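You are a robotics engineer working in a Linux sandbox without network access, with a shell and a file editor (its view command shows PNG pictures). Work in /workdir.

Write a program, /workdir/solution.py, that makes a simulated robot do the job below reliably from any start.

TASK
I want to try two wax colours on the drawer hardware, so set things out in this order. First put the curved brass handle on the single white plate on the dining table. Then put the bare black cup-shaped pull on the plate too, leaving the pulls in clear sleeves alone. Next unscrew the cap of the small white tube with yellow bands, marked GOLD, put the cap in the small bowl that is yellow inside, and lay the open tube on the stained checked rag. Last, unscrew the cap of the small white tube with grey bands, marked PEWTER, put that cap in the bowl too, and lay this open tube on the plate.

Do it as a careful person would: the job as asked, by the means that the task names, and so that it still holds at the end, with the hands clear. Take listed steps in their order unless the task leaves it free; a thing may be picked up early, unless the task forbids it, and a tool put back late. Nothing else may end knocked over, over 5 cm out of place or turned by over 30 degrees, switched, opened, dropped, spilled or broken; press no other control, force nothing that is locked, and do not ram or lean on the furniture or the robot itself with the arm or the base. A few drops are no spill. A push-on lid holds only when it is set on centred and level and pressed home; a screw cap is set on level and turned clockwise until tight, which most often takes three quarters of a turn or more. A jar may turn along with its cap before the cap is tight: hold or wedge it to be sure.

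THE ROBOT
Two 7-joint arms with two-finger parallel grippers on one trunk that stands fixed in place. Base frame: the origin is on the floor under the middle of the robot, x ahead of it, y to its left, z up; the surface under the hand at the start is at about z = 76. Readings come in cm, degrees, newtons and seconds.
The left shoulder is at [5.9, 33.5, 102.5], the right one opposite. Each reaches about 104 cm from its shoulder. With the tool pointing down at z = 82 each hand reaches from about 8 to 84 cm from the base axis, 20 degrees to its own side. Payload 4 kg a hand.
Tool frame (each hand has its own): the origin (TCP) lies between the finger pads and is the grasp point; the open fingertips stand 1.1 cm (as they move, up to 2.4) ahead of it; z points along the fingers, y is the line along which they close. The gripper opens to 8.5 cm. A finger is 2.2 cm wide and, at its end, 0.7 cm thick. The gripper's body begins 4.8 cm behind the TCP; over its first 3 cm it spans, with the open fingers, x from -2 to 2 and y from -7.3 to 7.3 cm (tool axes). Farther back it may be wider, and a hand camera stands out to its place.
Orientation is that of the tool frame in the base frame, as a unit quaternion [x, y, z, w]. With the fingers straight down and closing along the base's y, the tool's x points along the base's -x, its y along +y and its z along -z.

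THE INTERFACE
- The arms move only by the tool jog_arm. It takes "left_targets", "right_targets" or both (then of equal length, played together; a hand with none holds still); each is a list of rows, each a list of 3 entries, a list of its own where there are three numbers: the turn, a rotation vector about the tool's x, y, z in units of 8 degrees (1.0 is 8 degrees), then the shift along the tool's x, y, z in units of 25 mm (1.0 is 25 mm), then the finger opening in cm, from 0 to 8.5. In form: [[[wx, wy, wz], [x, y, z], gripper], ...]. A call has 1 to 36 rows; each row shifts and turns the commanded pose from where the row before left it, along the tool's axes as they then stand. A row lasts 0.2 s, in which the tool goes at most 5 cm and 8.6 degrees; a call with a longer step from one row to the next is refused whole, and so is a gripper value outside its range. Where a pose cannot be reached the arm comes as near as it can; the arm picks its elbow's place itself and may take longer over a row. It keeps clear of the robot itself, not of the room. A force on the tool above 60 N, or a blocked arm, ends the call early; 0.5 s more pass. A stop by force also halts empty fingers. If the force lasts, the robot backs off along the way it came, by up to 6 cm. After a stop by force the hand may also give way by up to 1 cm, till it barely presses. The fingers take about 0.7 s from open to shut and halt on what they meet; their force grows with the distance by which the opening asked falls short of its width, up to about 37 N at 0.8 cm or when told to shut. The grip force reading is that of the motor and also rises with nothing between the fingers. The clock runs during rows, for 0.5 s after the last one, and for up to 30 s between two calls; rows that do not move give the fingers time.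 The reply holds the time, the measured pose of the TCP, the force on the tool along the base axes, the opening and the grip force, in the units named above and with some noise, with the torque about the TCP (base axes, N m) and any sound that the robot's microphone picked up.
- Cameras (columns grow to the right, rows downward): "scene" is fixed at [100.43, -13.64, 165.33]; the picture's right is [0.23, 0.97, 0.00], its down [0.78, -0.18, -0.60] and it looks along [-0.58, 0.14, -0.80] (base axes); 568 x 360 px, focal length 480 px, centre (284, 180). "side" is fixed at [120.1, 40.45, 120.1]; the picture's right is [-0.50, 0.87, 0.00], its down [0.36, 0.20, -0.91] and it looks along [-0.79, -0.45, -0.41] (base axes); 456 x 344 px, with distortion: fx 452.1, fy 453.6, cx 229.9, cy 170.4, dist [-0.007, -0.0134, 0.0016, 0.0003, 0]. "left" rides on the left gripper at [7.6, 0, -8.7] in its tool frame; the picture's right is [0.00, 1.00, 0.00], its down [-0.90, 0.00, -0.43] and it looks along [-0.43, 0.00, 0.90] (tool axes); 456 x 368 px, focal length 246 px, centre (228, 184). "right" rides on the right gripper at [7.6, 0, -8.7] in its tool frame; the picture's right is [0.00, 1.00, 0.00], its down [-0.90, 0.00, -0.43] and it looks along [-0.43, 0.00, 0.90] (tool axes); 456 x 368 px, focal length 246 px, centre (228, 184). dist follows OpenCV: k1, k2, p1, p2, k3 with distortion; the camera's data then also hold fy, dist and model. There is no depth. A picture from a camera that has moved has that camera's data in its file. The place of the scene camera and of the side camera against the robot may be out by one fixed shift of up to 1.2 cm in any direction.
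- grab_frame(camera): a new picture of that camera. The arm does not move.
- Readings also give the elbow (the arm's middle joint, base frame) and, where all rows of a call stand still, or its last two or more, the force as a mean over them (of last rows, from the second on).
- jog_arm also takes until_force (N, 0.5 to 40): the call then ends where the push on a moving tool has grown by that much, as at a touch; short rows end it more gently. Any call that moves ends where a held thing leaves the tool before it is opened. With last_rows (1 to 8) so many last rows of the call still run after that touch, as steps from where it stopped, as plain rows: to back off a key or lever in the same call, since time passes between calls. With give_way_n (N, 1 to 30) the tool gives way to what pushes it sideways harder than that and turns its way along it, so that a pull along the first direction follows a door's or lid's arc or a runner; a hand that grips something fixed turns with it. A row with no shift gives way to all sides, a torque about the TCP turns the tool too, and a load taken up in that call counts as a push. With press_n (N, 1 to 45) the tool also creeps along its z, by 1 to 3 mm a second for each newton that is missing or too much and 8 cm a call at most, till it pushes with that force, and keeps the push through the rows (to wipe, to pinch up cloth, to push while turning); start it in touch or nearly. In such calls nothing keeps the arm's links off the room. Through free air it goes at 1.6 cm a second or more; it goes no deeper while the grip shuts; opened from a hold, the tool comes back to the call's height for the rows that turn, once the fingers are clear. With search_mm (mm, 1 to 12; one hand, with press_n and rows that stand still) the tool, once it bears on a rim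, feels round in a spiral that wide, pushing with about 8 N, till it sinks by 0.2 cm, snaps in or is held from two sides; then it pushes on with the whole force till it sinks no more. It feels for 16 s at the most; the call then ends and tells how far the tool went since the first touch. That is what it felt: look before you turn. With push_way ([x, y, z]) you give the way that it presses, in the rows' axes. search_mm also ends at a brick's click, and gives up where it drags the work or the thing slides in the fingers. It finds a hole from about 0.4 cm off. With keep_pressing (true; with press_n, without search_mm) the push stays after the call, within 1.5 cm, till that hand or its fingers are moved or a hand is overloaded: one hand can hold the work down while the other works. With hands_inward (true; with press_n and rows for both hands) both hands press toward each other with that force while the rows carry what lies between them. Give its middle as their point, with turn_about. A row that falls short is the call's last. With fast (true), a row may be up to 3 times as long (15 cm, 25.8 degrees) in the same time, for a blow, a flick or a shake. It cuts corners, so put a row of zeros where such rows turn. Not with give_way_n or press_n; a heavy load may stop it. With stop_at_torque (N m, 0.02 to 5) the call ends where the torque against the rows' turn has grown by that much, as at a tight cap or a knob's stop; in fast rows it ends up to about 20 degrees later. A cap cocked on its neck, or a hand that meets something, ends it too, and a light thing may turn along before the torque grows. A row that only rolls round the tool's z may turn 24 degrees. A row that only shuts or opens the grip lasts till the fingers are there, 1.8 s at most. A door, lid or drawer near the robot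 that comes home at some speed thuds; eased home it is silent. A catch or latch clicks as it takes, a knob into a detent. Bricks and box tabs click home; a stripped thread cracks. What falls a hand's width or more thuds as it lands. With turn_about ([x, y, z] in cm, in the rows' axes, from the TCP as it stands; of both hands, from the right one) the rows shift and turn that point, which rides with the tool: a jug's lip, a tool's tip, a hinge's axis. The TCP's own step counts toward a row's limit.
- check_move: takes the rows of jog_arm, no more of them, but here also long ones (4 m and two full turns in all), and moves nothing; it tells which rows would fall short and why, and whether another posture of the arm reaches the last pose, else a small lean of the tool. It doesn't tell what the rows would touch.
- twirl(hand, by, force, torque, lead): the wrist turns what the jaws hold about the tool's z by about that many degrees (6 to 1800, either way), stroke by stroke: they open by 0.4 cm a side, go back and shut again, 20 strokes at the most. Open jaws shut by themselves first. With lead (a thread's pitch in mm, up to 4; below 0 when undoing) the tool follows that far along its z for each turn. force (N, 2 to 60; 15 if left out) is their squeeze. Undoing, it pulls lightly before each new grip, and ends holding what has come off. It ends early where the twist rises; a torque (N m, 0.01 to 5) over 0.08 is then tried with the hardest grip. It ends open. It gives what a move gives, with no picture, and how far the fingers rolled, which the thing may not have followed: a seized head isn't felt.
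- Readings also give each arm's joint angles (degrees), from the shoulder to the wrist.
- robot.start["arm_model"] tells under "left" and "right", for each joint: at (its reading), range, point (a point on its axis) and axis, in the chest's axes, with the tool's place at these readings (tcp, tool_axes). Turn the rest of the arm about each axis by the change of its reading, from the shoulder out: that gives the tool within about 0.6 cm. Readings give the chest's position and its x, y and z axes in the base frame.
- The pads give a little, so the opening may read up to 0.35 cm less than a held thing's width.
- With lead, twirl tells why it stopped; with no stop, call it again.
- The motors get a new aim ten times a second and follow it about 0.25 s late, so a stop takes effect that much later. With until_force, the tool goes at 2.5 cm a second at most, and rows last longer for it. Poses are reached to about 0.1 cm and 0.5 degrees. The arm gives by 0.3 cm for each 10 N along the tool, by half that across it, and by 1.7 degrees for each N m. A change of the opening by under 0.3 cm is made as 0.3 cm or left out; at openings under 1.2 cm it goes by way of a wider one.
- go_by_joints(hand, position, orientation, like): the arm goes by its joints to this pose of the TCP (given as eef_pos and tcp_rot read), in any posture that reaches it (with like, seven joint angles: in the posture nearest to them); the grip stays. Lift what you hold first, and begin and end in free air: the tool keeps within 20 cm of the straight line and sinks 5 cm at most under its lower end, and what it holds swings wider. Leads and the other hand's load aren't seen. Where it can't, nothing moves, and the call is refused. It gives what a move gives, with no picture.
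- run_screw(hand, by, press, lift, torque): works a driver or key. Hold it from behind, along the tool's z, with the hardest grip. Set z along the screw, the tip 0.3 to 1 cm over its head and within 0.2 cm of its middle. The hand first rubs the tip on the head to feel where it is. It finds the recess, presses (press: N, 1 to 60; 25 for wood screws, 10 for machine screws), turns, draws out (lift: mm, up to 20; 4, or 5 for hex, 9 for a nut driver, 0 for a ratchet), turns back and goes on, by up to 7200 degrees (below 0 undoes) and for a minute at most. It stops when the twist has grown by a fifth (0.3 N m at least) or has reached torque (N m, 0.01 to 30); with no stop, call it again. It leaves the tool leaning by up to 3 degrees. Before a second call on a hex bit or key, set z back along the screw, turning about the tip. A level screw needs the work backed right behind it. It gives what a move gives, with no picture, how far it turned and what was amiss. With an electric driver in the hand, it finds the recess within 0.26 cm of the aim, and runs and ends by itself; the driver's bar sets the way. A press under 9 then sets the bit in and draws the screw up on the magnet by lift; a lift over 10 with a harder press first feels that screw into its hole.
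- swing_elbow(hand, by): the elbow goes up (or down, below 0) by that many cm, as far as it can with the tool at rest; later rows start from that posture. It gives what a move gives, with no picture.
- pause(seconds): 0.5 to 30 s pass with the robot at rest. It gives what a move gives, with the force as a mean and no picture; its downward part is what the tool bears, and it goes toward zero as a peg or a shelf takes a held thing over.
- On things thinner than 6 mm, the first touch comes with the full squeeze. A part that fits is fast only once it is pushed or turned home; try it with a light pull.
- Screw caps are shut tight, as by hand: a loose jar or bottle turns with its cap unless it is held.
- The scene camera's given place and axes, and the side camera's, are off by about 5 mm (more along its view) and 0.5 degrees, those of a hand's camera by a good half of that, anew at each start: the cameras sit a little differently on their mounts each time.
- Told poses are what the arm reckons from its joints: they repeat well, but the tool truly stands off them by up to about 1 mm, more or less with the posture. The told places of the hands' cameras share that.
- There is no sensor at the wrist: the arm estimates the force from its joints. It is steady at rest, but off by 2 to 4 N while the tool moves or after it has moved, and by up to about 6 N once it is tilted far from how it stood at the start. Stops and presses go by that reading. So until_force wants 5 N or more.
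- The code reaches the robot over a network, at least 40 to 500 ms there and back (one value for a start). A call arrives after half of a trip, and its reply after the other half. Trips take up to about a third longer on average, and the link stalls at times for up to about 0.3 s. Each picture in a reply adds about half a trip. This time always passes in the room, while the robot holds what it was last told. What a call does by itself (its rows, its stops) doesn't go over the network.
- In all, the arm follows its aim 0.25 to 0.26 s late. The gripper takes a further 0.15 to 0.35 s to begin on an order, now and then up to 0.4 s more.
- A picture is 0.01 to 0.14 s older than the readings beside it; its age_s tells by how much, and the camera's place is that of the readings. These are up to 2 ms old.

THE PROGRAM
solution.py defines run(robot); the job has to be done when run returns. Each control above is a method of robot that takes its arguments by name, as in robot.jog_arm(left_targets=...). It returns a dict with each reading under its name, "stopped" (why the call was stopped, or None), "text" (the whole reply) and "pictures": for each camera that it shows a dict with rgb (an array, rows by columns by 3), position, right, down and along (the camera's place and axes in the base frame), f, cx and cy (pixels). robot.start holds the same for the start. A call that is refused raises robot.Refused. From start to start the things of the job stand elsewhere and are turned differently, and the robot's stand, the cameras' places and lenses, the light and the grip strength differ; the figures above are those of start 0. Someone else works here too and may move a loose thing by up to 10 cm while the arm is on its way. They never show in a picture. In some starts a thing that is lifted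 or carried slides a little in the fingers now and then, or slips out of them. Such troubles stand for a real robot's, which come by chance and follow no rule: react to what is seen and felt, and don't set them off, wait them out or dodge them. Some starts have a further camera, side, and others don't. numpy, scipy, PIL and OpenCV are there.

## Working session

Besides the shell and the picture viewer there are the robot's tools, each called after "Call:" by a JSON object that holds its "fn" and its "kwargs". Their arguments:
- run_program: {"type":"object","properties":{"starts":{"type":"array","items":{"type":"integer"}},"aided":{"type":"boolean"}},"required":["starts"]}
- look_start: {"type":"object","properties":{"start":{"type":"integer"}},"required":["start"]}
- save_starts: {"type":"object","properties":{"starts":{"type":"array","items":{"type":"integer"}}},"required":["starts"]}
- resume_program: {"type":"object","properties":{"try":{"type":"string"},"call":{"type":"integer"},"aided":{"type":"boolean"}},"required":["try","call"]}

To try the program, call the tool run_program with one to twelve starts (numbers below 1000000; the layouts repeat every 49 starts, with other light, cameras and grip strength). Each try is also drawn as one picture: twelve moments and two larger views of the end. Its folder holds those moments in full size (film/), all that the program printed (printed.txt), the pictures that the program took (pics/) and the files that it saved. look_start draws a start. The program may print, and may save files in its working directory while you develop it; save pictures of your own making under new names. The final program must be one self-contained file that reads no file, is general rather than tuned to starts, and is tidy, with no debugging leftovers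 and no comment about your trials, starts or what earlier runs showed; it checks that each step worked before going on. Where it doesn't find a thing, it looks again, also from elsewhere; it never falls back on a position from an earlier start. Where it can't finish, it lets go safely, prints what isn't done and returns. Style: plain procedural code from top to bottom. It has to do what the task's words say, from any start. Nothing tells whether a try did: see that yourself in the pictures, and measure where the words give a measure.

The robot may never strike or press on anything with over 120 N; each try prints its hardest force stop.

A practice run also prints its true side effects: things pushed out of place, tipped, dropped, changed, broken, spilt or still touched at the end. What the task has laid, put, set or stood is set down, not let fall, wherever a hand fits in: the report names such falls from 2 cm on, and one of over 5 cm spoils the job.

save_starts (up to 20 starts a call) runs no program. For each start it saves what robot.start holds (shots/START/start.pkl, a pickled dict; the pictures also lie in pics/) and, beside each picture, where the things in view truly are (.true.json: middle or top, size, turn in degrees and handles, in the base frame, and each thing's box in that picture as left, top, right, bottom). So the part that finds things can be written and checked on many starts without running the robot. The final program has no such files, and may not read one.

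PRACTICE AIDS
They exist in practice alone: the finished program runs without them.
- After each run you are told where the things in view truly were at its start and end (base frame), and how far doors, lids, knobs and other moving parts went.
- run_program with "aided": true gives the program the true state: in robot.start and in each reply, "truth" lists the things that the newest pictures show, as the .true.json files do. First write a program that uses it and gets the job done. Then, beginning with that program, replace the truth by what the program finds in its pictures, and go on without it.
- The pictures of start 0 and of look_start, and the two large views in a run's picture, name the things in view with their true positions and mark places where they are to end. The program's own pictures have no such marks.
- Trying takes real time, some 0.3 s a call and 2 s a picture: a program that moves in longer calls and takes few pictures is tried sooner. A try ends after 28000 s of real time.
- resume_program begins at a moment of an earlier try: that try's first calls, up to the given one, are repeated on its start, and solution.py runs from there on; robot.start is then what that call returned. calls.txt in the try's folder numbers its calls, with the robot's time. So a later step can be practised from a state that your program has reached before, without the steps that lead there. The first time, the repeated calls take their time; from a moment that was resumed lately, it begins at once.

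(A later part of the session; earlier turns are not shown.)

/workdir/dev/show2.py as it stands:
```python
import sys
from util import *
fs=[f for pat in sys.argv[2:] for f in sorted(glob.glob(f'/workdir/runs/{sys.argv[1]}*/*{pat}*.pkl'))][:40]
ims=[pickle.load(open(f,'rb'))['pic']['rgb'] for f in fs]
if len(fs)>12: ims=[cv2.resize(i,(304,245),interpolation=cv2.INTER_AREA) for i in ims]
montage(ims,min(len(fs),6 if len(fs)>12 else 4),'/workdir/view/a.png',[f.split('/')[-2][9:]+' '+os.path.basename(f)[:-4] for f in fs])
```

```bash
cd /workdir/runs/033_start181; grep -v SIGHT log.txt | cut -c1-200; cd /workdir/dev; python show2.py 033 putonplate-pull
```

```text
PIC 11 search-rag scene
   63.0 l 10 [ 41.96  36.02 102.05] 98 [ 0. -0.] g 8.5 8.52 0.1 F [1.3, 0.9, -1.2] q [ 4. 70. 83.] e 144 
   66.3 r 10 [ 30.38  -6.1  102.02] 180 [ 0. -0.] g 8.5 8.52 0.1 F [0.3, -1.1, 1.8] q [  9.  70. -58.] e 144 
PIC 12 search-rag right
SEE rag None true ([42.6, 23.1, 76.3], None, None)
   71.2 r 10 [ 42.1  -35.87 101.93] 119 [-0.  0.] g 8.5 8.52 0.1 F [0.9, -1.3, -0.2] q [  3.  70. -60.] e 144 
   73.5 l 9 [ 33.44  18.88 102.09] 30 [-0.  0.] g 8.5 8.52 0.0 F [0.9, 0.5, -0.6] q [  3.  69. 120.] e 144 
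PIC 13 search-rag left
SEE rag (array([43.1, 21.1]), 146) true ([42.6, 23.1, 76.3], None, None)
SEARCH rag (array([43.1, 21.1, 76. ]), np.int64(146))
   77.1 l 9 [59.18 13.12 85.47] 58 [-0. -0.] g 8.5 8.52 0.0 F [1.6, -0.5, 0.2] q [19. 61. 88.] e 131 
PIC 14 pickup-pull left
SEE pull None true ([52.9, 16.2, 78.0], 68.0, 90)
PIC 15 search-pull scene
   81.6 l 5 [ 59.39  18.76 101.96] 30 [-0.  0.] g 8.5 8.52 0.2 F [1.3, 1.1, 0.0] q [ 20.  85. 122.] e 135 
PIC 16 search-pull left
SEE pull (array([53.1, 16.1]), 338) true ([52.9, 16.2, 78.0], 68.0, 90)
SEARCH pull (array([53.1, 16.1, 76. ]), np.int64(338))
   85.8 l 6 [53.17 16.15 85.52] 68 [0. 0.] g 8.5 8.52 0.1 F [0.4, -0.1, 0.4] q [17. 53. 78.] e 135 
PIC 17 pickup-pull left
SEE pull (array([53.1, 16.4]), 342) true ([52.9, 16.2, 78.0], 68.0, 90)
   87.8 l 1 [53.1  16.46 86.13] 72 [-0. -0.] g 5.6 5.64 0.0 F [0.9, 0.0, 0.9] q [16. 54. 76.] e 135 
   89.1 l 4 [53.01 16.39 82.49] 72 [-0.  0.] g 5.6 5.64 0.1 F [-0.6, 0.1, 1.0] q [17. 49. 74.] e 134 
   91.1 l 7 [53.21 16.43 79.13] 72 [-0.  0.] g 5.6 5.64 0.1 F [0.4, 1.6, 0.5] q [19. 44. 73.] e 132 
   93.2 l 3 [53.23 16.43 79.28] 72 [0. 0.] g 0.0 0.96 27.7 F [0.4, 1.6, 3.2] q [19. 45. 73.] e 133 
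   94.9 l 5 [53.05 16.41 85.41] 72 [0. 0.] g 0.0 0.96 28.3 F [1.2, 0.5, -0.6] q [17. 53. 75.] e 135 
   99.8 l 21 [30.53 -1.36 88.93] -115 [ 0. -0.] g 0.0 0.87 27.5 F [2.1, 1.4, -0.1] q [ -14.   50. -106.] e 140 
PIC 18 carryto-plate left
SEE plate (array([32.5,  2.5]), 0) true ([32.2, 2.1, 77.0], -14.0, 0)
  102.0 l 7 [29.19  2.45 84.51] -90 [-30.   0.] g 0.0 0.87 27.8 F [1.8, 0.9, -1.4] q [ -31.   75. -106.] e 133 
  103.5 l 5 [29.08  2.41 82.28] -90 [-30.   0.] g 0.0 0.87 27.7 F [2.8, 0.3, -1.9] q [ -32.   71. -104.] e 132 
  105.9 l 10 [29.28  2.42 80.31] -90 [-30.  -0.] g 0.0 0.87 28.4 F [3.0, 1.1, -2.0] q [ -33.   69. -103.] e 131 STOP stopped in row 9 (left hand): the force on the tool changed by as much as was asked
  106.7 l 1 [29.23  2.4  80.46] -90 [-30.  -0.] g 0.0 0.87 27.9 F [3.6, 0.3, -2.2] q [ -33.   69. -103.] e 131 
  108.9 l 8 [30.64  2.44 80.8 ] -90 [-30.  -0.] g 4.17 4.17 0.1 F [1.4, 1.1, -1.3] q [ -32.   71. -103.] e 131 
  110.1 l 3 [30.62  2.43 80.79] -90 [-30.  -0.] g 4.17 4.17 0.0 F [1.5, 0.9, -1.2] q [ -32.   71. -103.] e 131 
  111.6 l 4 [32.18  2.45 83.4 ] -90 [-30.  -0.] g 4.17 4.17 0.1 F [1.3, 1.7, -2.4] q [ -31.   76. -104.] e 132 
  112.3 l 1 [32.15  2.46 84.53] -90 [-30.  -0.] g 4.17 4.17 0.0 F [1.3, 0.8, -1.0] q [ -30.   77. -105.] e 132 
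SET_DOWN left True
  114.3 l 7 [31.1  -0.47 92.98] -115 [ 0. -0.] g 8.5 8.49 0.1 F [0.7, 0.3, -1.1] q [ -11.   57. -107.] e 141 
PIC 19 putonplate-pull left
SEE plate (array([32.3,  2.4]), 0) true ([32.2, 2.2, 77.0], -15.0, 0)
AREA dark 21.7
  118.2 l 12 [ 41.91  35.99 101.93] -69 [-0. -0.] g 8.5 8.49 0.0 F [1.8, 0.1, 0.2] q [ -9.  70. -95.] e 144 
  119.7 r 1 [ 42.01 -36.09 102.01] 116 [0. 0.] g 8.5 8.52 0.1 F [0.9, -1.0, 0.7] q [  3.  69. -62.] e 144 
```

View /workdir/view/a.png

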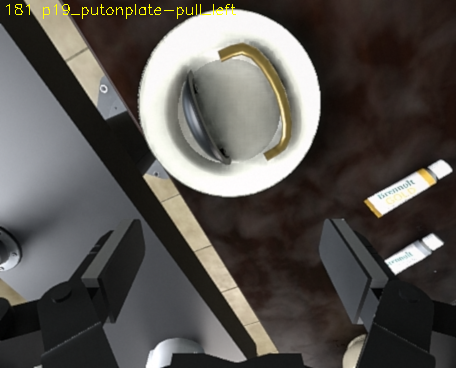

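```bash
cd /workdir/dev; cat p1_motion.py p2_vision.py p3_task.py dev_log.py > ../solution.py
```

```text
(no output)
```

Call:
{"fn": "run_program", "kwargs": {"starts": [222,223,231,202,221,215,220,196,197,201,206,210], "aided": true}}

```text
start 222: the program ran to its end; ended at 402 s after 182 calls; force stops 0; side effects: none; picture: runs/034_start222/film.png
truly, at the start (base frame, cm): curved brass handle middle [74.1, -7.7, 76.5], turned -83.0 degrees; tea plate middle [31.1, -3.7, 77.0], turned 166.0 degrees; cup pull middle [56.8, 18.9, 77.1], turned 107.0 degrees; gold wax tube middle [46.6, -18.6, 76.7], turned 110.0 degrees; small bowl middle [29.9, -41.0, 78.3], turned 137.0 degrees; checked rag middle [42.9, 18.0, 76.3], its own corners [[37.8, 26.7, 76.8], [35.5, 16.0, 76.3], [52.7, 10.3, 76.1], [53.7, 14.9, 76.6]], 100% lying open; pewter wax tube middle [45.3, -29.0, 76.7], turned 120.0 degrees; tube cap middle [50.1, -17.3, 77.2], turned 110.0 degrees; tube cap middle [48.5, -27.1, 77.2], turned 120.0 degrees; pull sleeve middle [61.9, -29.3, 77.0], its own corners [[65.4, -21.6, 76.8], [56.2, -22.8, 76.4], [59.2, -37.1, 77.0], [67.3, -35.7, 77.0]], 92% lying open; pull sleeve middle [62.6, -11.8, 77.0], its own corners [[55.8, -16.7, 76.9], [64.4, -20.3, 76.4], [69.0, -6.4, 77.0], [61.2, -3.6, 77.0]], 93% lying open; wrapped cup pull middle [63.0, -10.7, 77.2], turned -110.0 degrees; wrapped cup pull middle [62.2, -30.4, 77.2], turned 100.0 degrees; empty sleeve middle [56.0, -47.8, 76.1], its own corners [[52.7, -56.2, 76.2], [61.9, -54.5, 76.3], [59.2, -39.8, 76.1], [50.2, -41.4, 76.3]], 100% lying open; machine screw middle [75.2, 4.5, 76.4], turned 37.0 degrees; machine screw middle [75.8, 4.2, 76.4], turned -142.0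 degrees
truly, at the end (base frame, cm): curved brass handle middle [36.3, -4.4, 78.1], turned -93.0 degrees; tea plate middle [31.4, -4.0, 77.0], turned 163.0 degrees; cup pull middle [28.8, -4.1, 77.6], turned 91.0 degrees; gold wax tube middle [43.3, 16.8, 76.9], turned -116.0 degrees; small bowl middle [29.9, -41.0, 78.3], turned 137.0 degrees; checked rag middle [42.9, 18.0, 76.3], its own corners [[37.8, 26.6, 76.9], [35.5, 16.0, 76.2], [52.8, 10.3, 76.1], [53.7, 14.9, 76.7]], 100% lying open; pewter wax tube middle [34.5, -3.9, 77.2], turned -176.0 degrees; tube cap middle [30.9, -40.2, 77.4], turned -137.0 degrees; tube cap middle [29.1, -41.9, 77.4], turned -138.0 degrees; empty sleeve middle [56.0, -47.8, 76.1], its own corners [[52.7, -56.2, 76.2], [61.9, -54.5, 76.3], [59.2, -39.8, 76.1], [50.2, -41.4, 76.3]], 100% lying open; pull sleeve middle [61.9, -29.3, 77.0], its own corners [[65.4, -21.6, 76.8], [56.2, -22.8, 76.4], [59.2, -37.1, 77.0], [67.3, -35.7, 77.0]], 92% lying open; wrapped cup pull middle [62.2, -30.4, 77.2], turned 100.0 degrees; pull sleeve middle [62.6, -11.8, 77.0], its own corners [[55.8, -16.7, 76.9], [64.4, -20.3, 76.4], [69.0, -6.4, 77.0], [61.2, -3.6, 77.0]], 93% lying open; pull sleeve middle [73.2, -45.0, 77.0], its own corners [[65.3, -42.2, 76.8], [67.3, -51.4, 76.4], [81.3, -47.1, 77.0], [79.2, -39.2, 77.1]], 92% lying open; wrapped cup pull middle [63.0, -10.7, 77.2], turned -110.0 degrees; wrapped cup pull middle [74.3, -44.7, 77.2], turned -165.0 degrees

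start 223: the program ran to its end; ended at 352 s after 180 calls; force stops 0; side effects: none; picture: runs/034_start223/film.png
truly, at the start (base frame, cm): curved brass handle middle [68.7, 1.9, 76.5], turned 164.0 degrees; tea plate middle [35.4, -5.3, 77.0], turned -166.0 degrees; cup pull middle [55.8, 5.2, 77.1], turned 176.0 degrees; gold wax tube middle [51.6, -18.6, 76.7], turned 110.0 degrees; small bowl middle [44.9, -43.6, 78.3], turned -71.0 degrees; checked rag middle [47.9, 18.0, 76.3], its own corners [[42.8, 26.7, 76.8], [40.5, 16.0, 76.3], [57.7, 10.3, 76.1], [58.7, 14.9, 76.6]], 100% lying open; pewter wax tube middle [50.3, -29.0, 76.7], turned 120.0 degrees; tube cap middle [53.5, -27.1, 77.2], turned 120.0 degrees; tube cap middle [55.1, -17.3, 77.2], turned 110.0 degrees; pull sleeve middle [66.9, -29.3, 77.0], its own corners [[70.4, -21.6, 76.8], [61.2, -22.8, 76.4], [64.2, -37.1, 77.0], [72.3, -35.7, 77.0]], 92% lying open; wrapped cup pull middle [67.2, -30.4, 77.2], turned 100.0 degrees; pull sleeve middle [67.6, -11.8, 77.0], its own corners [[60.8, -16.7, 76.9], [69.4, -20.3, 76.4], [74.0, -6.4, 77.0], [66.2, -3.6, 77.0]], 93% lying open; empty sleeve middle [61.0, -47.8, 76.1], its own corners [[57.7, -56.2, 76.2], [66.9, -54.5, 76.3], [64.2, -39.8, 76.1], [55.2, -41.4, 76.3]], 100% lying open; wrapped cup pull middle [68.0, -10.7, 77.2], turned -110.0 degrees; machine screw middle [80.2, 4.5, 76.4], turned 37.0 degrees; machine screw middle [80.8, 4.2, 76.4], turned -142.0 degrees
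truly, at the end (base frame, cm): curved brass handle middle [40.2, -5.6, 78.1], turned -90.0 degrees; tea plate middle [35.4, -5.3, 77.0], turned -166.0 degrees; cup pull middle [32.3, -5.3, 77.6], turned 90.0 degrees; gold wax tube middle [48.0, 17.3, 76.9], turned -120.0 degrees; small bowl middle [44.9, -43.6, 78.3], turned -71.0 degrees; checked rag middle [47.9, 18.0, 76.3], its own corners [[42.8, 26.6, 76.9], [40.5, 16.0, 76.3], [57.7, 10.3, 76.1], [58.7, 14.9, 76.8]], 100% lying open; pewter wax tube middle [36.4, -5.4, 77.2], turned -1.0 degrees; tube cap middle [46.0, -42.6, 77.4], turned -111.0 degrees; tube cap middle [44.1, -44.6, 77.4], turned -133.0 degrees; empty sleeve middle [61.0, -47.8, 76.1], its own corners [[57.7, -56.2, 76.2], [66.9, -54.5, 76.3], [64.2, -39.8, 76.1], [55.2, -41.4, 76.3]], 100% lying open; pull sleeve middle [66.9, -29.3, 77.0], its own corners [[70.4, -21.6, 76.8], [61.2, -22.8, 76.4], [64.2, -37.1, 77.0], [72.3, -35.7, 77.0]], 92% lying open; wrapped cup pull middle [67.2, -30.4, 77.2], turned 100.0 degrees; pull sleeve middle [67.6, -11.8, 77.0], its own corners [[60.8, -16.7, 76.9], [69.4, -20.3, 76.4], [74.0, -6.4, 77.0], [66.2, -3.6, 77.0]], 93% lying open; wrapped cup pull middle [68.0, -10.7, 77.2], turned -110.0 degrees; pull sleeve middle [78.2, -45.0, 77.0], its own corners [[70.3, -42.2, 76.8], [72.3, -51.4, 76.4], [86.3, -47.1, 77.0], [84.2, -39.2, 77.1]], 92% lying open

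start 231: the program ran to its end; ended at 362 s after 180 calls; force stops 0; side effects: none; picture: runs/034_start231/film.png
truly, at the start (base frame, cm): curved brass handle middle [59.3, 7.2, 76.5], turned 98.0 degrees; tea plate middle [30.6, -7.1, 77.0], turned -1.0 degrees; cup pull middle [56.5, 24.2, 77.1], turned -70.0 degrees; gold wax tube middle [46.6, -18.6, 76.7], turned 110.0 degrees; small bowl middle [29.4, -38.6, 78.3], turned 100.0 degrees; checked rag middle [42.9, 18.0, 76.3], its own corners [[37.8, 26.7, 76.8], [35.5, 16.0, 76.3], [52.7, 10.3, 76.1], [53.7, 14.9, 76.6]], 100% lying open; pewter wax tube middle [45.3, -29.0, 76.7], turned 120.0 degrees; tube cap middle [50.1, -17.3, 77.2], turned 110.0 degrees; tube cap middle [48.6, -27.1, 77.2], turned 120.0 degrees; pull sleeve middle [62.7, -11.8, 77.0], its own corners [[55.8, -16.7, 76.9], [64.4, -20.2, 76.4], [69.0, -6.4, 77.0], [61.2, -3.5, 77.0]], 93% lying open; wrapped cup pull middle [63.0, -10.7, 77.2], turned -110.0 degrees; pull sleeve middle [62.0, -29.3, 77.0], its own corners [[65.4, -21.6, 76.8], [56.2, -22.8, 76.4], [59.2, -37.1, 77.0], [67.3, -35.7, 77.0]], 92% lying open; machine screw middle [75.8, 4.2, 76.4], turned -142.0 degrees; screw bag middle [75.8, 4.2, 76.4], its own corners [[79.0, 3.6, 76.2], [77.1, 7.1, 76.2], [72.8, 4.5, 76.5], [74.4, 1.5, 76.5]], 98% lying open; wrapped cup pull middle [62.2, -30.4, 77.2], turned 100.0 degrees
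truly, at the end (base frame, cm): curved brass handle middle [34.7, -7.7, 77.6], turned -77.0 degrees; tea plate middle [31.1, -7.2, 77.0], turned 0.0 degrees; cup pull middle [28.1, -6.9, 77.6], turned 87.0 degrees; gold wax tube middle [43.6, 17.1, 76.9], turned -116.0 degrees; small bowl middle [29.4, -38.6, 78.3], turned 100.0 degrees; checked rag middle [42.9, 18.0, 76.3], its own corners [[37.8, 26.6, 76.9], [35.5, 16.0, 76.3], [52.7, 10.3, 76.1], [53.7, 14.9, 76.8]], 100% lying open; pewter wax tube middle [33.9, -8.0, 77.3], turned -177.0 degrees; tube cap middle [30.4, -37.6, 77.4], turned -132.0 degrees; tube cap middle [28.7, -39.6, 77.4], turned -131.0 degrees; empty sleeve middle [56.0, -47.8, 76.1], its own corners [[52.7, -56.1, 76.2], [61.9, -54.5, 76.3], [59.2, -39.8, 76.1], [50.2, -41.4, 76.3]], 100% lying open; pull sleeve middle [62.0, -29.3, 77.0], its own corners [[65.4, -21.6, 76.8], [56.2, -22.8, 76.4], [59.2, -37.1, 77.0], [67.3, -35.7, 77.0]], 92% lying open; wrapped cup pull middle [62.2, -30.4, 77.2], turned 100.0 degrees; pull sleeve middle [62.7, -11.8, 77.0], its own corners [[55.8, -16.7, 76.9], [64.4, -20.2, 76.4], [69.0, -6.4, 77.0], [61.2, -3.5, 77.0]], 93% lying open; pull sleeve middle [73.3, -45.0, 77.0], its own corners [[65.3, -42.2, 76.8], [67.3, -51.3, 76.4], [81.3, -47.1, 77.0], [79.2, -39.1, 77.1]], 92% lying open; wrapped cup pull middle [63.0, -10.7, 77.2], turned -110.0 degrees; wrapped cup pull middle [74.4, -44.6, 77.2], turned -165.0 degrees

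start 202: the program ran to its end; ended at 328 s after 160 calls; force stops 0; side effects: none; picture: runs/034_start202/film.png
truly, at the start (base frame, cm): curved brass handle middle [56.4, 8.5, 76.5], turned -104.0 degrees; tea plate middle [31.9, 4.0, 77.0], turned 91.0 degrees; cup pull middle [55.0, 25.7, 77.1], turned 94.0 degrees; gold wax tube middle [46.6, -13.6, 76.7], turned 110.0 degrees; small bowl middle [33.4, -42.8, 78.3], turned -103.0 degrees; checked rag middle [42.9, 23.0, 76.3], its own corners [[37.8, 31.7, 76.8], [35.5, 21.0, 76.3], [52.8, 15.3, 76.1], [53.7, 19.9, 76.6]], 100% lying open; pewter wax tube middle [45.3, -24.0, 76.7], turned 120.0 degrees; tube cap middle [48.5, -22.1, 77.2], turned 120.0 degrees; tube cap middle [50.1, -12.3, 77.2], turned 110.0 degrees; pull sleeve middle [61.9, -24.3, 77.0], its own corners [[65.4, -16.6, 76.8], [56.2, -17.8, 76.4], [59.2, -32.1, 77.0], [67.3, -30.7, 77.0]], 92% lying open; wrapped cup pull middle [62.2, -25.4, 77.2], turned 100.0 degrees; pull sleeve middle [62.7, -6.8, 77.0], its own corners [[55.8, -11.7, 76.9], [64.4, -15.3, 76.4], [69.0, -1.4, 77.0], [61.2, 1.4, 77.0]], 93% lying open; wrapped cup pull middle [63.0, -5.7, 77.2], turned -110.0 degrees; empty sleeve middle [56.0, -42.8, 76.1], its own corners [[52.7, -51.2, 76.2], [61.9, -49.5, 76.3], [59.2, -34.8, 76.1], [50.2, -36.4, 76.3]], 100% lying open; machine screw middle [75.2, 9.5, 76.4], turned 37.0 degrees; machine screw middle [75.8, 9.2, 76.4], turned -142.0 degrees
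truly, at the end (base frame, cm): curved brass handle middle [36.8, 4.0, 78.0], turned -90.0 degrees; tea plate middle [31.9, 4.0, 77.0], turned 91.0 degrees; cup pull middle [29.0, 4.1, 77.6], turned 86.0 degrees; gold wax tube middle [43.7, 22.0, 76.9], turned -115.0 degrees; small bowl middle [33.4, -42.8, 78.3], turned -103.0 degrees; checked rag middle [42.9, 23.0, 76.3], its own corners [[37.8, 31.6, 76.9], [35.5, 21.0, 76.2], [52.7, 15.3, 76.1], [53.7, 19.9, 76.8]], 100% lying open; pewter wax tube middle [34.8, 4.0, 77.2], turned -173.0 degrees; tube cap middle [34.3, -41.7, 77.4], turned -137.0 degrees; tube cap middle [32.5, -43.4, 77.4], turned -139.0 degrees; empty sleeve middle [56.0, -42.8, 76.1], its own corners [[52.7, -51.2, 76.2], [61.9, -49.5, 76.3], [59.2, -34.8, 76.1], [50.2, -36.4, 76.3]], 100% lying open; wrapped cup pull middle [62.2, -25.4, 77.2], turned 100.0 degrees; pull sleeve middle [61.9, -24.3, 77.0], its own corners [[65.4, -16.6, 76.8], [56.2, -17.8, 76.4], [59.2, -32.1, 77.0], [67.3, -30.7, 77.0]], 92% lying open; pull sleeve middle [73.2, -40.0, 77.0], its own corners [[65.3, -37.2, 76.8], [67.3, -46.4, 76.4], [81.3, -42.1, 77.0], [79.2, -34.2, 77.1]], 92% lying open; wrapped cup pull middle [74.3, -39.7, 77.2], turned -165.0 degrees; pull sleeve middle [62.7, -6.8, 77.0], its own corners [[55.8, -11.7, 76.9], [64.4, -15.3, 76.4], [69.0, -1.4, 77.0], [61.2, 1.4, 77.0]], 93% lying open; machine screw middle [69.7, -58.1, 76.3], turned -20.0 degrees

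start 221: the program ran to its end; ended at 311 s after 165 calls; force stops 0; side effects: none; picture: runs/034_start221/film.png
truly, at the start (base frame, cm): curved brass handle middle [57.1, 23.6, 76.5], turned 103.0 degrees; tea plate middle [31.9, 2.9, 77.0], turned 103.0 degrees; cup pull middle [64.3, 9.9, 77.1], turned -51.0 degrees; gold wax tube middle [46.6, -13.6, 76.7], turned 110.0 degrees; small bowl middle [37.0, -46.5, 78.3], turned -162.0 degrees; checked rag middle [42.9, 23.0, 76.3], its own corners [[37.8, 31.7, 76.8], [35.5, 21.0, 76.3], [52.7, 15.3, 76.1], [53.7, 19.9, 76.6]], 100% lying open; pewter wax tube middle [45.3, -24.0, 76.7], turned 120.0 degrees; tube cap middle [50.1, -12.3, 77.2], turned 110.0 degrees; tube cap middle [48.6, -22.1, 77.2], turned 120.0 degrees; pull sleeve middle [62.0, -24.3, 77.0], its own corners [[65.4, -16.6, 76.8], [56.2, -17.8, 76.4], [59.2, -32.1, 77.0], [67.3, -30.7, 77.0]], 92% lying open; pull sleeve middle [62.7, -6.8, 77.0], its own corners [[55.8, -11.7, 76.9], [64.4, -15.2, 76.4], [69.0, -1.4, 77.0], [61.2, 1.5, 77.0]], 93% lying open; wrapped cup pull middle [62.2, -25.4, 77.2], turned 100.0 degrees; wrapped cup pull middle [63.0, -5.7, 77.2], turned -110.0 degrees; machine screw middle [75.2, 9.5, 76.4], turned 37.0 degrees; screw bag middle [75.8, 9.2, 76.4], its own corners [[79.0, 8.6, 76.2], [77.1, 12.1, 76.2], [72.8, 9.5, 76.5], [74.4, 6.5, 76.5]], 98% lying open; machine screw middle [75.8, 9.2, 76.4], turned -142.0 degrees
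truly, at the end (base frame, cm): curved brass handle middle [36.7, 3.1, 78.1], turned -90.0 degrees; tea plate middle [31.9, 2.9, 77.0], turned 103.0 degrees; cup pull middle [29.3, 3.4, 77.6], turned 84.0 degrees; gold wax tube middle [43.9, 22.2, 76.9], turned -120.0 degrees; small bowl middle [37.0, -46.5, 78.3], turned -162.0 degrees; checked rag middle [42.9, 23.0, 76.3], its own corners [[37.8, 31.6, 76.9], [35.5, 21.0, 76.3], [52.7, 15.3, 76.1], [53.7, 19.9, 76.8]], 100% lying open; pewter wax tube middle [35.1, 2.7, 77.2], turned -174.0 degrees; tube cap middle [38.0, -45.8, 77.4], turned -141.0 degrees; tube cap middle [35.8, -47.3, 77.4], turned -147.0 degrees; empty sleeve middle [56.0, -42.8, 76.1], its own corners [[52.7, -51.1, 76.2], [61.9, -49.5, 76.3], [59.2, -34.8, 76.1], [50.2, -36.4, 76.3]], 100% lying open; wrapped cup pull middle [62.2, -25.4, 77.2], turned 100.0 degrees; pull sleeve middle [62.0, -24.3, 77.0], its own corners [[65.4, -16.6, 76.8], [56.2, -17.8, 76.4], [59.2, -32.1, 77.0], [67.3, -30.7, 77.0]], 92% lying open; pull sleeve middle [73.3, -40.0, 77.0], its own corners [[65.3, -37.2, 76.8], [67.3, -46.3, 76.4], [81.3, -42.1, 77.0], [79.2, -34.1, 77.1]], 92% lying open; wrapped cup pull middle [74.4, -39.6, 77.2], turned -165.0 degrees; pull sleeve middle [62.7, -6.8, 77.0], its own corners [[55.8, -11.7, 76.9], [64.4, -15.2, 76.4], [69.0, -1.4, 77.0], [61.2, 1.5, 77.0]], 93% lying open; machine screw middle [69.7, -58.1, 76.3], turned -20.0 degrees

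start 215: the program ran to its end; ended at 306 s after 164 calls; force stops 0; side effects: none; picture: runs/034_start215/film.png
truly, at the start (base frame, cm): curved brass handle middle [60.6, 15.5, 76.5], turned -22.0 degrees; tea plate middle [33.9, 2.0, 77.0], turned 27.0 degrees; cup pull middle [56.7, 26.8, 77.1], turned -95.0 degrees; gold wax tube middle [46.6, -13.6, 76.7], turned 110.0 degrees; small bowl middle [32.3, -19.1, 78.3], turned 74.0 degrees; checked rag middle [42.9, 23.0, 76.3], its own corners [[37.8, 31.7, 76.8], [35.5, 21.0, 76.3], [52.8, 15.3, 76.1], [53.7, 19.9, 76.6]], 100% lying open; pewter wax tube middle [45.3, -24.0, 76.7], turned 120.0 degrees; tube cap middle [50.1, -12.3, 77.2], turned 110.0 degrees; tube cap middle [48.5, -22.1, 77.2], turned 120.0 degrees; pull sleeve middle [62.7, -6.8, 77.0], its own corners [[55.8, -11.7, 76.9], [64.4, -15.3, 76.4], [69.0, -1.4, 77.0], [61.2, 1.4, 77.0]], 93% lying open; wrapped cup pull middle [63.0, -5.7, 77.2], turned -110.0 degrees; pull sleeve middle [61.9, -24.3, 77.0], its own corners [[65.4, -16.6, 76.8], [56.2, -17.8, 76.4], [59.2, -32.1, 77.0], [67.3, -30.7, 77.0]], 92% lying open; wrapped cup pull middle [62.2, -25.4, 77.2], turned 100.0 degrees; machine screw middle [75.2, 9.5, 76.4], turned 37.0 degrees; machine screw middle [75.8, 9.2, 76.4], turned -142.0 degrees; screw bag middle [75.8, 9.1, 76.4], its own corners [[79.0, 8.6, 76.2], [77.1, 12.1, 76.2], [72.8, 9.5, 76.5], [74.4, 6.4, 76.5]], 98% lying open
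truly, at the end (base frame, cm): curved brass handle middle [39.0, 2.4, 78.1], turned -89.0 degrees; tea plate middle [33.9, 1.9, 77.0], turned 27.0 degrees; cup pull middle [30.8, 1.9, 77.6], turned 91.0 degrees; gold wax tube middle [44.0, 22.1, 76.9], turned -119.0 degrees; small bowl middle [32.3, -19.1, 78.3], turned 74.0 degrees; checked rag middle [42.9, 23.0, 76.3], its own corners [[37.8, 31.6, 76.9], [35.5, 21.0, 76.3], [52.8, 15.3, 76.1], [53.7, 19.9, 76.8]], 100% lying open; pewter wax tube middle [37.0, 1.0, 77.2], turned 174.0 degrees; empty sleeve middle [56.0, -42.8, 76.1], its own corners [[52.7, -51.2, 76.2], [61.9, -49.5, 76.3], [59.2, -34.8, 76.1], [50.2, -36.4, 76.3]], 100% lying open; tube cap middle [32.2, -20.2, 77.4], turned -91.0 degrees; tube cap middle [32.2, -17.7, 77.4], turned -94.0 degrees; wrapped cup pull middle [62.2, -25.4, 77.2], turned 100.0 degrees; pull sleeve middle [61.9, -24.3, 77.0], its own corners [[65.4, -16.6, 76.8], [56.2, -17.8, 76.4], [59.2, -32.1, 77.0], [67.3, -30.7, 77.0]], 92% lying open; pull sleeve middle [73.2, -40.0, 77.0], its own corners [[65.3, -37.2, 76.8], [67.3, -46.4, 76.4], [81.3, -42.1, 77.0], [79.2, -34.2, 77.1]], 92% lying open; wrapped cup pull middle [74.3, -39.7, 77.2], turned -165.0 degrees; pull sleeve middle [62.7, -6.8, 77.0], its own corners [[55.8, -11.7, 76.9], [64.4, -15.3, 76.4], [69.0, -1.4, 77.0], [61.2, 1.4, 77.0]], 93% lying open; machine screw middle [69.7, -58.1, 76.3], turned -20.0 degrees

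start 220: the program ran to its end; ended at 310 s after 166 calls; force stops 0; side effects: none; picture: runs/034_start220/film.png
truly, at the start (base frame, cm): curved brass handle middle [72.9, 3.2, 76.5], turned 94.0 degrees; tea plate middle [37.7, 8.0, 77.0], turned 15.0 degrees; cup pull middle [57.0, 28.1, 77.1], turned -107.0 degrees; gold wax tube middle [46.6, -8.6, 76.7], turned 110.0 degrees; small bowl middle [30.6, -28.2, 78.3], turned -57.0 degrees; checked rag middle [42.9, 28.0, 76.3], its own corners [[37.9, 36.7, 76.7], [35.5, 26.1, 76.2], [52.7, 20.2, 76.1], [53.7, 24.8, 76.7]], 100% lying open; pewter wax tube middle [45.3, -19.0, 76.7], turned 120.0 degrees; tube cap middle [48.5, -17.1, 77.2], turned 120.0 degrees; tube cap middle [50.1, -7.3, 77.2], turned 110.0 degrees; pull sleeve middle [61.9, -19.3, 77.0], its own corners [[65.4, -11.6, 76.8], [56.2, -12.8, 76.4], [59.2, -27.1, 77.0], [67.3, -25.7, 77.0]], 92% lying open; wrapped cup pull middle [62.2, -20.4, 77.2], turned 100.0 degrees; pull sleeve middle [62.7, -1.8, 77.0], its own corners [[55.8, -6.7, 76.9], [64.4, -10.3, 76.4], [69.0, 3.6, 77.0], [61.2, 6.4, 77.0]], 93% lying open; wrapped cup pull middle [63.0, -0.7, 77.2], turned -110.0 degrees; machine screw middle [75.2, 14.5, 76.4], turned 37.0 degrees; machine screw middle [75.8, 14.2, 76.4], turned -142.0 degrees; screw bag middle [75.8, 14.1, 76.4], its own corners [[79.0, 13.6, 76.2], [77.1, 17.1, 76.2], [72.8, 14.5, 76.5], [74.4, 11.4, 76.5]], 98% lying open
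truly, at the end (base frame, cm): curved brass handle middle [42.7, 8.3, 78.1], turned -89.0 degrees; tea plate middle [37.7, 8.0, 77.0], turned 15.0 degrees; cup pull middle [35.3, 8.5, 77.6], turned 85.0 degrees; gold wax tube middle [43.4, 27.0, 76.9], turned -118.0 degrees; small bowl middle [30.6, -28.2, 78.3], turned -57.0 degrees; checked rag middle [42.9, 28.0, 76.3], its own corners [[37.9, 36.7, 76.8], [35.5, 26.1, 76.2], [52.7, 20.2, 76.1], [53.6, 24.7, 76.9]], 100% lying open; pewter wax tube middle [41.3, 8.1, 77.2], turned -174.0 degrees; tube cap middle [30.1, -29.1, 77.4], turned -109.0 degrees; tube cap middle [30.8, -26.8, 77.4], turned -109.0 degrees; empty sleeve middle [56.0, -37.8, 76.1], its own corners [[52.7, -46.2, 76.2], [61.9, -44.5, 76.3], [59.2, -29.8, 76.1], [50.2, -31.4, 76.3]], 100% lying open; wrapped cup pull middle [62.2, -20.4, 77.2], turned 100.0 degrees; pull sleeve middle [61.9, -19.3, 77.0], its own corners [[65.4, -11.6, 76.8], [56.2, -12.8, 76.4], [59.2, -27.1, 77.0], [67.3, -25.7, 77.0]], 92% lying open; pull sleeve middle [73.2, -35.0, 77.0], its own corners [[65.3, -32.2, 76.8], [67.3, -41.4, 76.4], [81.3, -37.1, 77.0], [79.2, -29.2, 77.1]], 92% lying open; wrapped cup pull middle [74.3, -34.7, 77.2], turned -165.0 degrees; machine screw middle [69.7, -53.1, 76.3], turned -20.0 degrees; machine screw middle [69.8, -56.4, 76.3], turned 8.0 degrees

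start 196: the program ran to its end; ended at 312 s after 161 calls; force stops 0; side effects: none; picture: runs/034_start196/film.png
truly, at the start (base frame, cm): curved brass handle middle [64.0, 10.8, 76.5], turned -166.0 degrees; tea plate middle [43.5, 8.6, 77.0], turned 6.0 degrees; cup pull middle [66.3, 30.0, 77.1], turned 103.0 degrees; gold wax tube middle [46.6, -8.6, 76.7], turned 110.0 degrees; small bowl middle [40.1, -39.2, 78.3], turned -133.0 degrees; checked rag middle [42.9, 28.0, 76.3], its own corners [[37.8, 36.7, 76.8], [35.5, 26.0, 76.3], [52.8, 20.3, 76.1], [53.7, 24.9, 76.6]], 100% lying open; pewter wax tube middle [45.3, -19.0, 76.7], turned 120.0 degrees; tube cap middle [50.1, -7.3, 77.2], turned 110.0 degrees; tube cap middle [48.5, -17.1, 77.2], turned 120.0 degrees; pull sleeve middle [61.9, -19.3, 77.0], its own corners [[65.4, -11.6, 76.8], [56.2, -12.8, 76.4], [59.2, -27.1, 77.0], [67.3, -25.7, 77.0]], 92% lying open; wrapped cup pull middle [62.2, -20.4, 77.2], turned 100.0 degrees; pull sleeve middle [62.7, -1.8, 77.0], its own corners [[55.8, -6.7, 76.9], [64.4, -10.3, 76.4], [69.0, 3.6, 77.0], [61.2, 6.4, 77.0]], 93% lying open; wrapped cup pull middle [63.0, -0.7, 77.2], turned -110.0 degrees; empty sleeve middle [56.0, -37.8, 76.1], its own corners [[52.7, -46.2, 76.2], [61.9, -44.5, 76.3], [59.2, -29.8, 76.1], [50.2, -31.4, 76.3]], 100% lying open; pull sleeve middle [73.2, -35.0, 77.0], its own corners [[65.3, -32.2, 76.8], [67.3, -41.4, 76.4], [81.3, -37.1, 77.0], [79.2, -29.2, 77.1]], 92% lying open; wrapped cup pull middle [74.3, -34.7, 77.2], turned -165.0 degrees
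truly, at the end (base frame, cm): curved brass handle middle [47.6, 8.3, 77.9], turned -85.0 degrees; tea plate middle [43.5, 8.6, 77.0], turned 6.0 degrees; cup pull middle [40.5, 8.3, 77.6], turned 93.0 degrees; gold wax tube middle [43.8, 27.2, 76.9], turned -121.0 degrees; small bowl middle [40.1, -39.2, 78.3], turned -133.0 degrees; checked rag middle [42.9, 28.0, 76.3], its own corners [[37.8, 36.6, 76.9], [35.5, 26.0, 76.3], [52.8, 20.3, 76.1], [53.7, 24.9, 76.7]], 100% lying open; pewter wax tube middle [46.0, 8.4, 77.3], turned -178.0 degrees; tube cap middle [40.9, -38.3, 77.4], turned -129.0 degrees; tube cap middle [39.2, -40.4, 77.4], turned -129.0 degrees; empty sleeve middle [56.0, -37.8, 76.1], its own corners [[52.7, -46.2, 76.2], [61.9, -44.5, 76.3], [59.2, -29.8, 76.1], [50.2, -31.4, 76.3]], 100% lying open; wrapped cup pull middle [62.2, -20.4, 77.2], turned 100.0 degrees; pull sleeve middle [61.9, -19.3, 77.0], its own corners [[65.4, -11.6, 76.8], [56.2, -12.8, 76.4], [59.2, -27.1, 77.0], [67.3, -25.7, 77.0]], 92% lying open; pull sleeve middle [73.2, -35.0, 77.0], its own corners [[65.3, -32.2, 76.8], [67.3, -41.4, 76.4], [81.3, -37.1, 77.0], [79.2, -29.2, 77.1]], 92% lying open; wrapped cup pull middle [74.3, -34.7, 77.2], turned -165.0 degrees; machine screw middle [69.7, -53.1, 76.3], turned -20.0 degrees; machine screw middle [69.8, -56.4, 76.3], turned 8.0 degrees

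start 197: the program ran to its end; ended at 385 s after 175 calls; force stops 0; side effects: none; picture: runs/034_start197/film.png
truly, at the start (base frame, cm): curved brass handle middle [68.9, 6.0, 76.5], turned -39.0 degrees; tea plate middle [41.9, -6.0, 77.0], turned 180.0 degrees; cup pull middle [64.7, 22.1, 77.1], turned -86.0 degrees; gold wax tube middle [51.6, -18.6, 76.7], turned 110.0 degrees; small bowl middle [44.3, -55.0, 78.3], turned 37.0 degrees; checked rag middle [47.9, 18.0, 76.3], its own corners [[42.8, 26.7, 76.8], [40.5, 16.0, 76.3], [57.7, 10.3, 76.1], [58.7, 14.9, 76.6]], 100% lying open; pewter wax tube middle [50.3, -29.0, 76.7], turned 120.0 degrees; tube cap middle [53.5, -27.1, 77.2], turned 120.0 degrees; tube cap middle [55.1, -17.3, 77.2], turned 110.0 degrees; pull sleeve middle [66.9, -29.3, 77.0], its own corners [[70.4, -21.6, 76.8], [61.2, -22.8, 76.4], [64.2, -37.1, 77.0], [72.3, -35.7, 77.0]], 92% lying open; wrapped cup pull middle [67.2, -30.4, 77.2], turned 100.0 degrees; pull sleeve middle [67.6, -11.8, 77.0], its own corners [[60.8, -16.7, 76.9], [69.4, -20.3, 76.4], [74.0, -6.4, 77.0], [66.2, -3.6, 77.0]], 93% lying open; wrapped cup pull middle [68.0, -10.7, 77.2], turned -110.0 degrees; empty sleeve middle [61.0, -47.8, 76.1], its own corners [[57.7, -56.2, 76.2], [66.9, -54.5, 76.3], [64.2, -39.8, 76.1], [55.2, -41.4, 76.3]], 100% lying open; machine screw middle [80.2, 4.5, 76.4], turned 37.0 degrees; machine screw middle [80.8, 4.2, 76.4], turned -142.0 degrees
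truly, at the end (base frame, cm): curved brass handle middle [46.6, -5.8, 78.0], turned -90.0 degrees; tea plate middle [41.9, -6.0, 77.0], turned 180.0 degrees; cup pull middle [39.2, -6.4, 77.6], turned 95.0 degrees; gold wax tube middle [48.1, 16.7, 76.9], turned -116.0 degrees; small bowl middle [44.3, -55.0, 78.3], turned 37.0 degrees; checked rag middle [47.9, 18.0, 76.3], its own corners [[42.8, 26.6, 76.9], [40.5, 16.0, 76.3], [57.8, 10.3, 76.1], [58.7, 14.9, 76.7]], 100% lying open; pewter wax tube middle [45.2, -5.9, 77.2], turned -174.0 degrees; tube cap middle [45.7, -54.3, 77.4], turned -149.0 degrees; tube cap middle [43.4, -55.6, 77.4], turned -148.0 degrees; empty sleeve middle [61.0, -47.8, 76.1], its own corners [[57.7, -56.2, 76.2], [66.9, -54.5, 76.3], [64.2, -39.8, 76.1], [55.2, -41.4, 76.3]], 100% lying open; pull sleeve middle [66.9, -29.3, 77.0], its own corners [[70.4, -21.6, 76.8], [61.2, -22.8, 76.4], [64.2, -37.1, 77.0], [72.3, -35.7, 77.0]], 92% lying open; wrapped cup pull middle [67.2, -30.4, 77.2], turned 100.0 degrees; pull sleeve middle [67.6, -11.8, 77.0], its own corners [[60.8, -16.7, 76.9], [69.4, -20.3, 76.4], [74.0, -6.4, 77.0], [66.2, -3.6, 77.0]], 93% lying open; wrapped cup pull middle [68.0, -10.7, 77.2], turned -110.0 degrees; pull sleeve middle [78.2, -45.0, 77.0], its own corners [[70.3, -42.2, 76.8], [72.3, -51.4, 76.4], [86.3, -47.1, 77.0], [84.2, -39.2, 77.1]], 92% lying open

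start 201: the program ran to its end; ended at 328 s after 166 calls; force stops 0; side effects: none; picture: runs/034_start201/film.png
truly, at the start (base frame, cm): curved brass handle middle [66.6, 8.2, 76.5], turned -26.0 degrees; tea plate middle [38.5, -0.2, 77.0], turned -89.0 degrees; cup pull middle [64.4, 28.5, 77.1], turned -66.0 degrees; gold wax tube middle [46.6, -13.6, 76.7], turned 110.0 degrees; small bowl middle [36.0, -42.1, 78.3], turned -129.0 degrees; checked rag middle [42.9, 23.0, 76.3], its own corners [[37.8, 31.7, 76.8], [35.5, 21.0, 76.3], [52.8, 15.3, 76.1], [53.7, 19.9, 76.6]], 100% lying open; pewter wax tube middle [45.3, -24.0, 76.7], turned 120.0 degrees; tube cap middle [48.5, -22.1, 77.2], turned 120.0 degrees; tube cap middle [50.1, -12.3, 77.2], turned 110.0 degrees; pull sleeve middle [61.9, -24.3, 77.0], its own corners [[65.4, -16.6, 76.8], [56.2, -17.8, 76.4], [59.2, -32.1, 77.0], [67.3, -30.7, 77.0]], 92% lying open; wrapped cup pull middle [62.2, -25.4, 77.2], turned 100.0 degrees; pull sleeve middle [62.7, -6.8, 77.0], its own corners [[55.8, -11.7, 76.9], [64.4, -15.3, 76.4], [69.0, -1.4, 77.0], [61.2, 1.4, 77.0]], 93% lying open; wrapped cup pull middle [63.0, -5.7, 77.2], turned -110.0 degrees; empty sleeve middle [56.0, -42.8, 76.1], its own corners [[52.7, -51.2, 76.2], [61.9, -49.5, 76.3], [59.2, -34.8, 76.1], [50.2, -36.4, 76.3]], 100% lying open; pull sleeve middle [73.2, -40.0, 77.0], its own corners [[65.3, -37.2, 76.8], [67.3, -46.4, 76.4], [81.3, -42.1, 77.0], [79.2, -34.2, 77.1]], 92% lying open; wrapped cup pull middle [74.3, -39.7, 77.2], turned -165.0 degrees
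truly, at the end (base frame, cm): curved brass handle middle [43.2, -0.3, 78.0], turned -90.0 degrees; tea plate middle [38.5, -0.2, 77.0], turned -89.0 degrees; cup pull middle [35.4, -0.2, 77.6], turned 90.0 degrees; gold wax tube middle [43.3, 22.2, 76.9], turned -119.0 degrees; small bowl middle [36.0, -42.1, 78.3], turned -129.0 degrees; checked rag middle [42.9, 23.0, 76.3], its own corners [[37.8, 31.7, 76.9], [35.5, 21.0, 76.3], [52.7, 15.3, 76.1], [53.7, 19.9, 76.8]], 100% lying open; pewter wax tube middle [41.7, -0.3, 77.2], turned -179.0 degrees; tube cap middle [37.0, -41.3, 77.4], turned -134.0 degrees; tube cap middle [35.2, -43.0, 77.4], turned -136.0 degrees; empty sleeve middle [56.0, -42.8, 76.1], its own corners [[52.7, -51.2, 76.2], [61.9, -49.5, 76.3], [59.2, -34.8, 76.1], [50.2, -36.4, 76.3]], 100% lying open; wrapped cup pull middle [62.2, -25.4, 77.2], turned 100.0 degrees; pull sleeve middle [61.9, -24.3, 77.0], its own corners [[65.4, -16.6, 76.8], [56.2, -17.8, 76.4], [59.2, -32.1, 77.0], [67.3, -30.7, 77.0]], 92% lying open; pull sleeve middle [73.2, -40.0, 77.0], its own corners [[65.3, -37.2, 76.8], [67.3, -46.4, 76.4], [81.3, -42.1, 77.0], [79.2, -34.2, 77.1]], 92% lying open; wrapped cup pull middle [74.3, -39.7, 77.2], turned -165.0 degrees; pull sleeve middle [62.7, -6.8, 77.0], its own corners [[55.8, -11.7, 76.9], [64.4, -15.3, 76.4], [69.0, -1.4, 77.0], [61.2, 1.4, 77.0]], 93% lying open; machine screw middle [69.7, -58.1, 76.3], turned -20.0 degrees

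start 206: the program ran to its end; ended at 325 s after 162 calls; force stops 0; side effects: none; picture: runs/034_start206/film.png
truly, at the start (base frame, cm): curved brass handle middle [63.5, 31.7, 76.5], turned 31.0 degrees; tea plate middle [43.3, 8.5, 77.0], turned -84.0 degrees; cup pull middle [72.3, 21.1, 77.1], turned -171.0 degrees; gold wax tube middle [46.6, -8.6, 76.7], turned 110.0 degrees; small bowl middle [30.3, -20.4, 78.3], turned 22.0 degrees; checked rag middle [42.9, 28.0, 76.3], its own corners [[37.8, 36.7, 76.8], [35.5, 26.0, 76.3], [52.8, 20.3, 76.1], [53.7, 24.9, 76.6]], 100% lying open; pewter wax tube middle [45.3, -19.0, 76.7], turned 120.0 degrees; tube cap middle [50.1, -7.3, 77.2], turned 110.0 degrees; tube cap middle [48.5, -17.1, 77.2], turned 120.0 degrees; pull sleeve middle [61.9, -19.3, 77.0], its own corners [[65.4, -11.6, 76.8], [56.2, -12.8, 76.4], [59.2, -27.1, 77.0], [67.3, -25.7, 77.0]], 92% lying open; pull sleeve middle [62.7, -1.8, 77.0], its own corners [[55.8, -6.7, 76.9], [64.4, -10.3, 76.4], [69.0, 3.6, 77.0], [61.2, 6.4, 77.0]], 93% lying open; wrapped cup pull middle [62.2, -20.4, 77.2], turned 100.0 degrees; wrapped cup pull middle [63.0, -0.7, 77.2], turned -110.0 degrees; empty sleeve middle [56.0, -37.8, 76.1], its own corners [[52.7, -46.2, 76.2], [61.9, -44.5, 76.3], [59.2, -29.8, 76.1], [50.2, -31.4, 76.3]], 100% lying open; pull sleeve middle [73.2, -35.0, 77.0], its own corners [[65.3, -32.2, 76.8], [67.3, -41.4, 76.4], [81.3, -37.1, 77.0], [79.2, -29.2, 77.1]], 92% lying open; wrapped cup pull middle [74.3, -34.7, 77.2], turned -165.0 degrees
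truly, at the end (base frame, cm): curved brass handle middle [48.2, 7.9, 78.0], turned -91.0 degrees; tea plate middle [43.5, 8.4, 77.0], turned -83.0 degrees; cup pull middle [40.6, 8.2, 77.6], turned 92.0 degrees; gold wax tube middle [43.2, 27.3, 76.9], turned -116.0 degrees; small bowl middle [30.3, -20.4, 78.3], turned 22.0 degrees; checked rag middle [42.9, 28.0, 76.3], its own corners [[37.8, 36.6, 76.9], [35.5, 26.0, 76.3], [52.8, 20.3, 76.1], [53.7, 24.9, 76.8]], 100% lying open; pewter wax tube middle [46.8, 8.1, 77.2], turned 178.0 degrees; empty sleeve middle [56.0, -37.8, 76.1], its own corners [[52.7, -46.2, 76.2], [61.9, -44.5, 76.3], [59.2, -29.8, 76.1], [50.2, -31.4, 76.3]], 100% lying open; tube cap middle [30.3, -21.5, 77.4], turned -89.0 degrees; tube cap middle [30.4, -18.9, 77.4], turned -89.0 degrees; wrapped cup pull middle [62.2, -20.4, 77.2], turned 100.0 degrees; pull sleeve middle [61.9, -19.3, 77.0], its own corners [[65.4, -11.6, 76.8], [56.2, -12.8, 76.4], [59.2, -27.1, 77.0], [67.3, -25.7, 77.0]], 92% lying open; pull sleeve middle [73.2, -35.0, 77.0], its own corners [[65.3, -32.2, 76.8], [67.3, -41.4, 76.4], [81.3, -37.1, 77.0], [79.2, -29.2, 77.1]], 92% lying open; wrapped cup pull middle [74.3, -34.7, 77.2], turned -165.0 degrees; machine screw middle [69.7, -53.1, 76.3], turned -20.0 degrees; machine screw middle [69.8, -56.4, 76.3], turned 8.0 degrees

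start 210: the program ran to its end; ended at 332 s after 186 calls; force stops 0; side effects: none; picture: runs/034_start210/film.png
truly, at the start (base frame, cm): curved brass handle middle [69.4, 5.8, 76.5], turned -91.0 degrees; tea plate middle [42.3, -1.4, 77.0], turned -180.0 degrees; cup pull middle [68.5, 20.9, 77.1], turned 78.0 degrees; gold wax tube middle [51.6, -18.6, 76.7], turned 110.0 degrees; small bowl middle [45.6, -43.8, 78.3], turned -85.0 degrees; checked rag middle [47.9, 18.0, 76.3], its own corners [[42.8, 26.7, 76.8], [40.5, 16.0, 76.3], [57.7, 10.3, 76.1], [58.7, 14.9, 76.6]], 100% lying open; pewter wax tube middle [50.3, -29.0, 76.7], turned 120.0 degrees; tube cap middle [55.1, -17.3, 77.2], turned 110.0 degrees; tube cap middle [53.5, -27.1, 77.2], turned 120.0 degrees; pull sleeve middle [67.6, -11.8, 77.0], its own corners [[60.8, -16.7, 76.9], [69.4, -20.3, 76.4], [74.0, -6.4, 77.0], [66.2, -3.6, 77.0]], 93% lying open; wrapped cup pull middle [68.0, -10.7, 77.2], turned -110.0 degrees; pull sleeve middle [66.9, -29.3, 77.0], its own corners [[70.4, -21.6, 76.8], [61.2, -22.8, 76.4], [64.2, -37.1, 77.0], [72.3, -35.7, 77.0]], 92% lying open; wrapped cup pull middle [67.2, -30.4, 77.2], turned 100.0 degrees; empty sleeve middle [61.0, -47.8, 76.1], its own corners [[57.7, -56.2, 76.2], [66.9, -54.5, 76.3], [64.2, -39.8, 76.1], [55.2, -41.4, 76.3]], 100% lying open; screw bag middle [80.8, 4.1, 76.4], its own corners [[84.0, 3.6, 76.2], [82.1, 7.1, 76.2], [77.8, 4.5, 76.5], [79.4, 1.4, 76.5]], 98% lying open; pull sleeve middle [78.2, -45.0, 77.0], its own corners [[70.3, -42.2, 76.8], [72.3, -51.4, 76.4], [86.3, -47.1, 77.0], [84.2, -39.2, 77.1]], 92% lying open
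truly, at the end (base frame, cm): curved brass handle middle [46.9, -1.6, 78.0], turned -90.0 degrees; tea plate middle [42.3, -1.4, 77.0], turned -179.0 degrees; cup pull middle [39.6, -0.9, 77.6], turned 82.0 degrees; gold wax tube middle [47.1, 15.3, 76.9], turned -125.0 degrees; small bowl middle [45.6, -43.8, 78.3], turned -85.0 degrees; checked rag middle [47.9, 18.0, 76.3], its own corners [[42.8, 26.7, 76.8], [40.4, 16.0, 76.4], [57.8, 10.3, 76.1], [58.7, 14.9, 76.7]], 100% lying open; pewter wax tube middle [45.1, -1.4, 77.2], turned -175.0 degrees; tube cap middle [46.5, -42.7, 77.4], turned -137.0 degrees; tube cap middle [44.6, -44.7, 77.4], turned 74.0 degrees; empty sleeve middle [61.0, -47.8, 76.1], its own corners [[57.7, -56.2, 76.2], [66.9, -54.5, 76.3], [64.2, -39.8, 76.1], [55.2, -41.4, 76.3]], 100% lying open; pull sleeve middle [66.9, -29.3, 77.0], its own corners [[70.4, -21.6, 76.8], [61.2, -22.8, 76.4], [64.2, -37.1, 77.0], [72.3, -35.7, 77.0]], 92% lying open; wrapped cup pull middle [67.2, -30.4, 77.2], turned 100.0 degrees; pull sleeve middle [67.6, -11.8, 77.0], its own corners [[60.8, -16.7, 76.9], [69.4, -20.3, 76.4], [74.0, -6.4, 77.0], [66.2, -3.6, 77.0]], 93% lying open; wrapped cup pull middle [68.0, -10.7, 77.2], turned -110.0 degrees; pull sleeve middle [78.2, -45.0, 77.0], its own corners [[70.3, -42.2, 76.8], [72.3, -51.4, 76.4], [86.3, -47.1, 77.0], [84.2, -39.2, 77.1]], 92% lying open
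```

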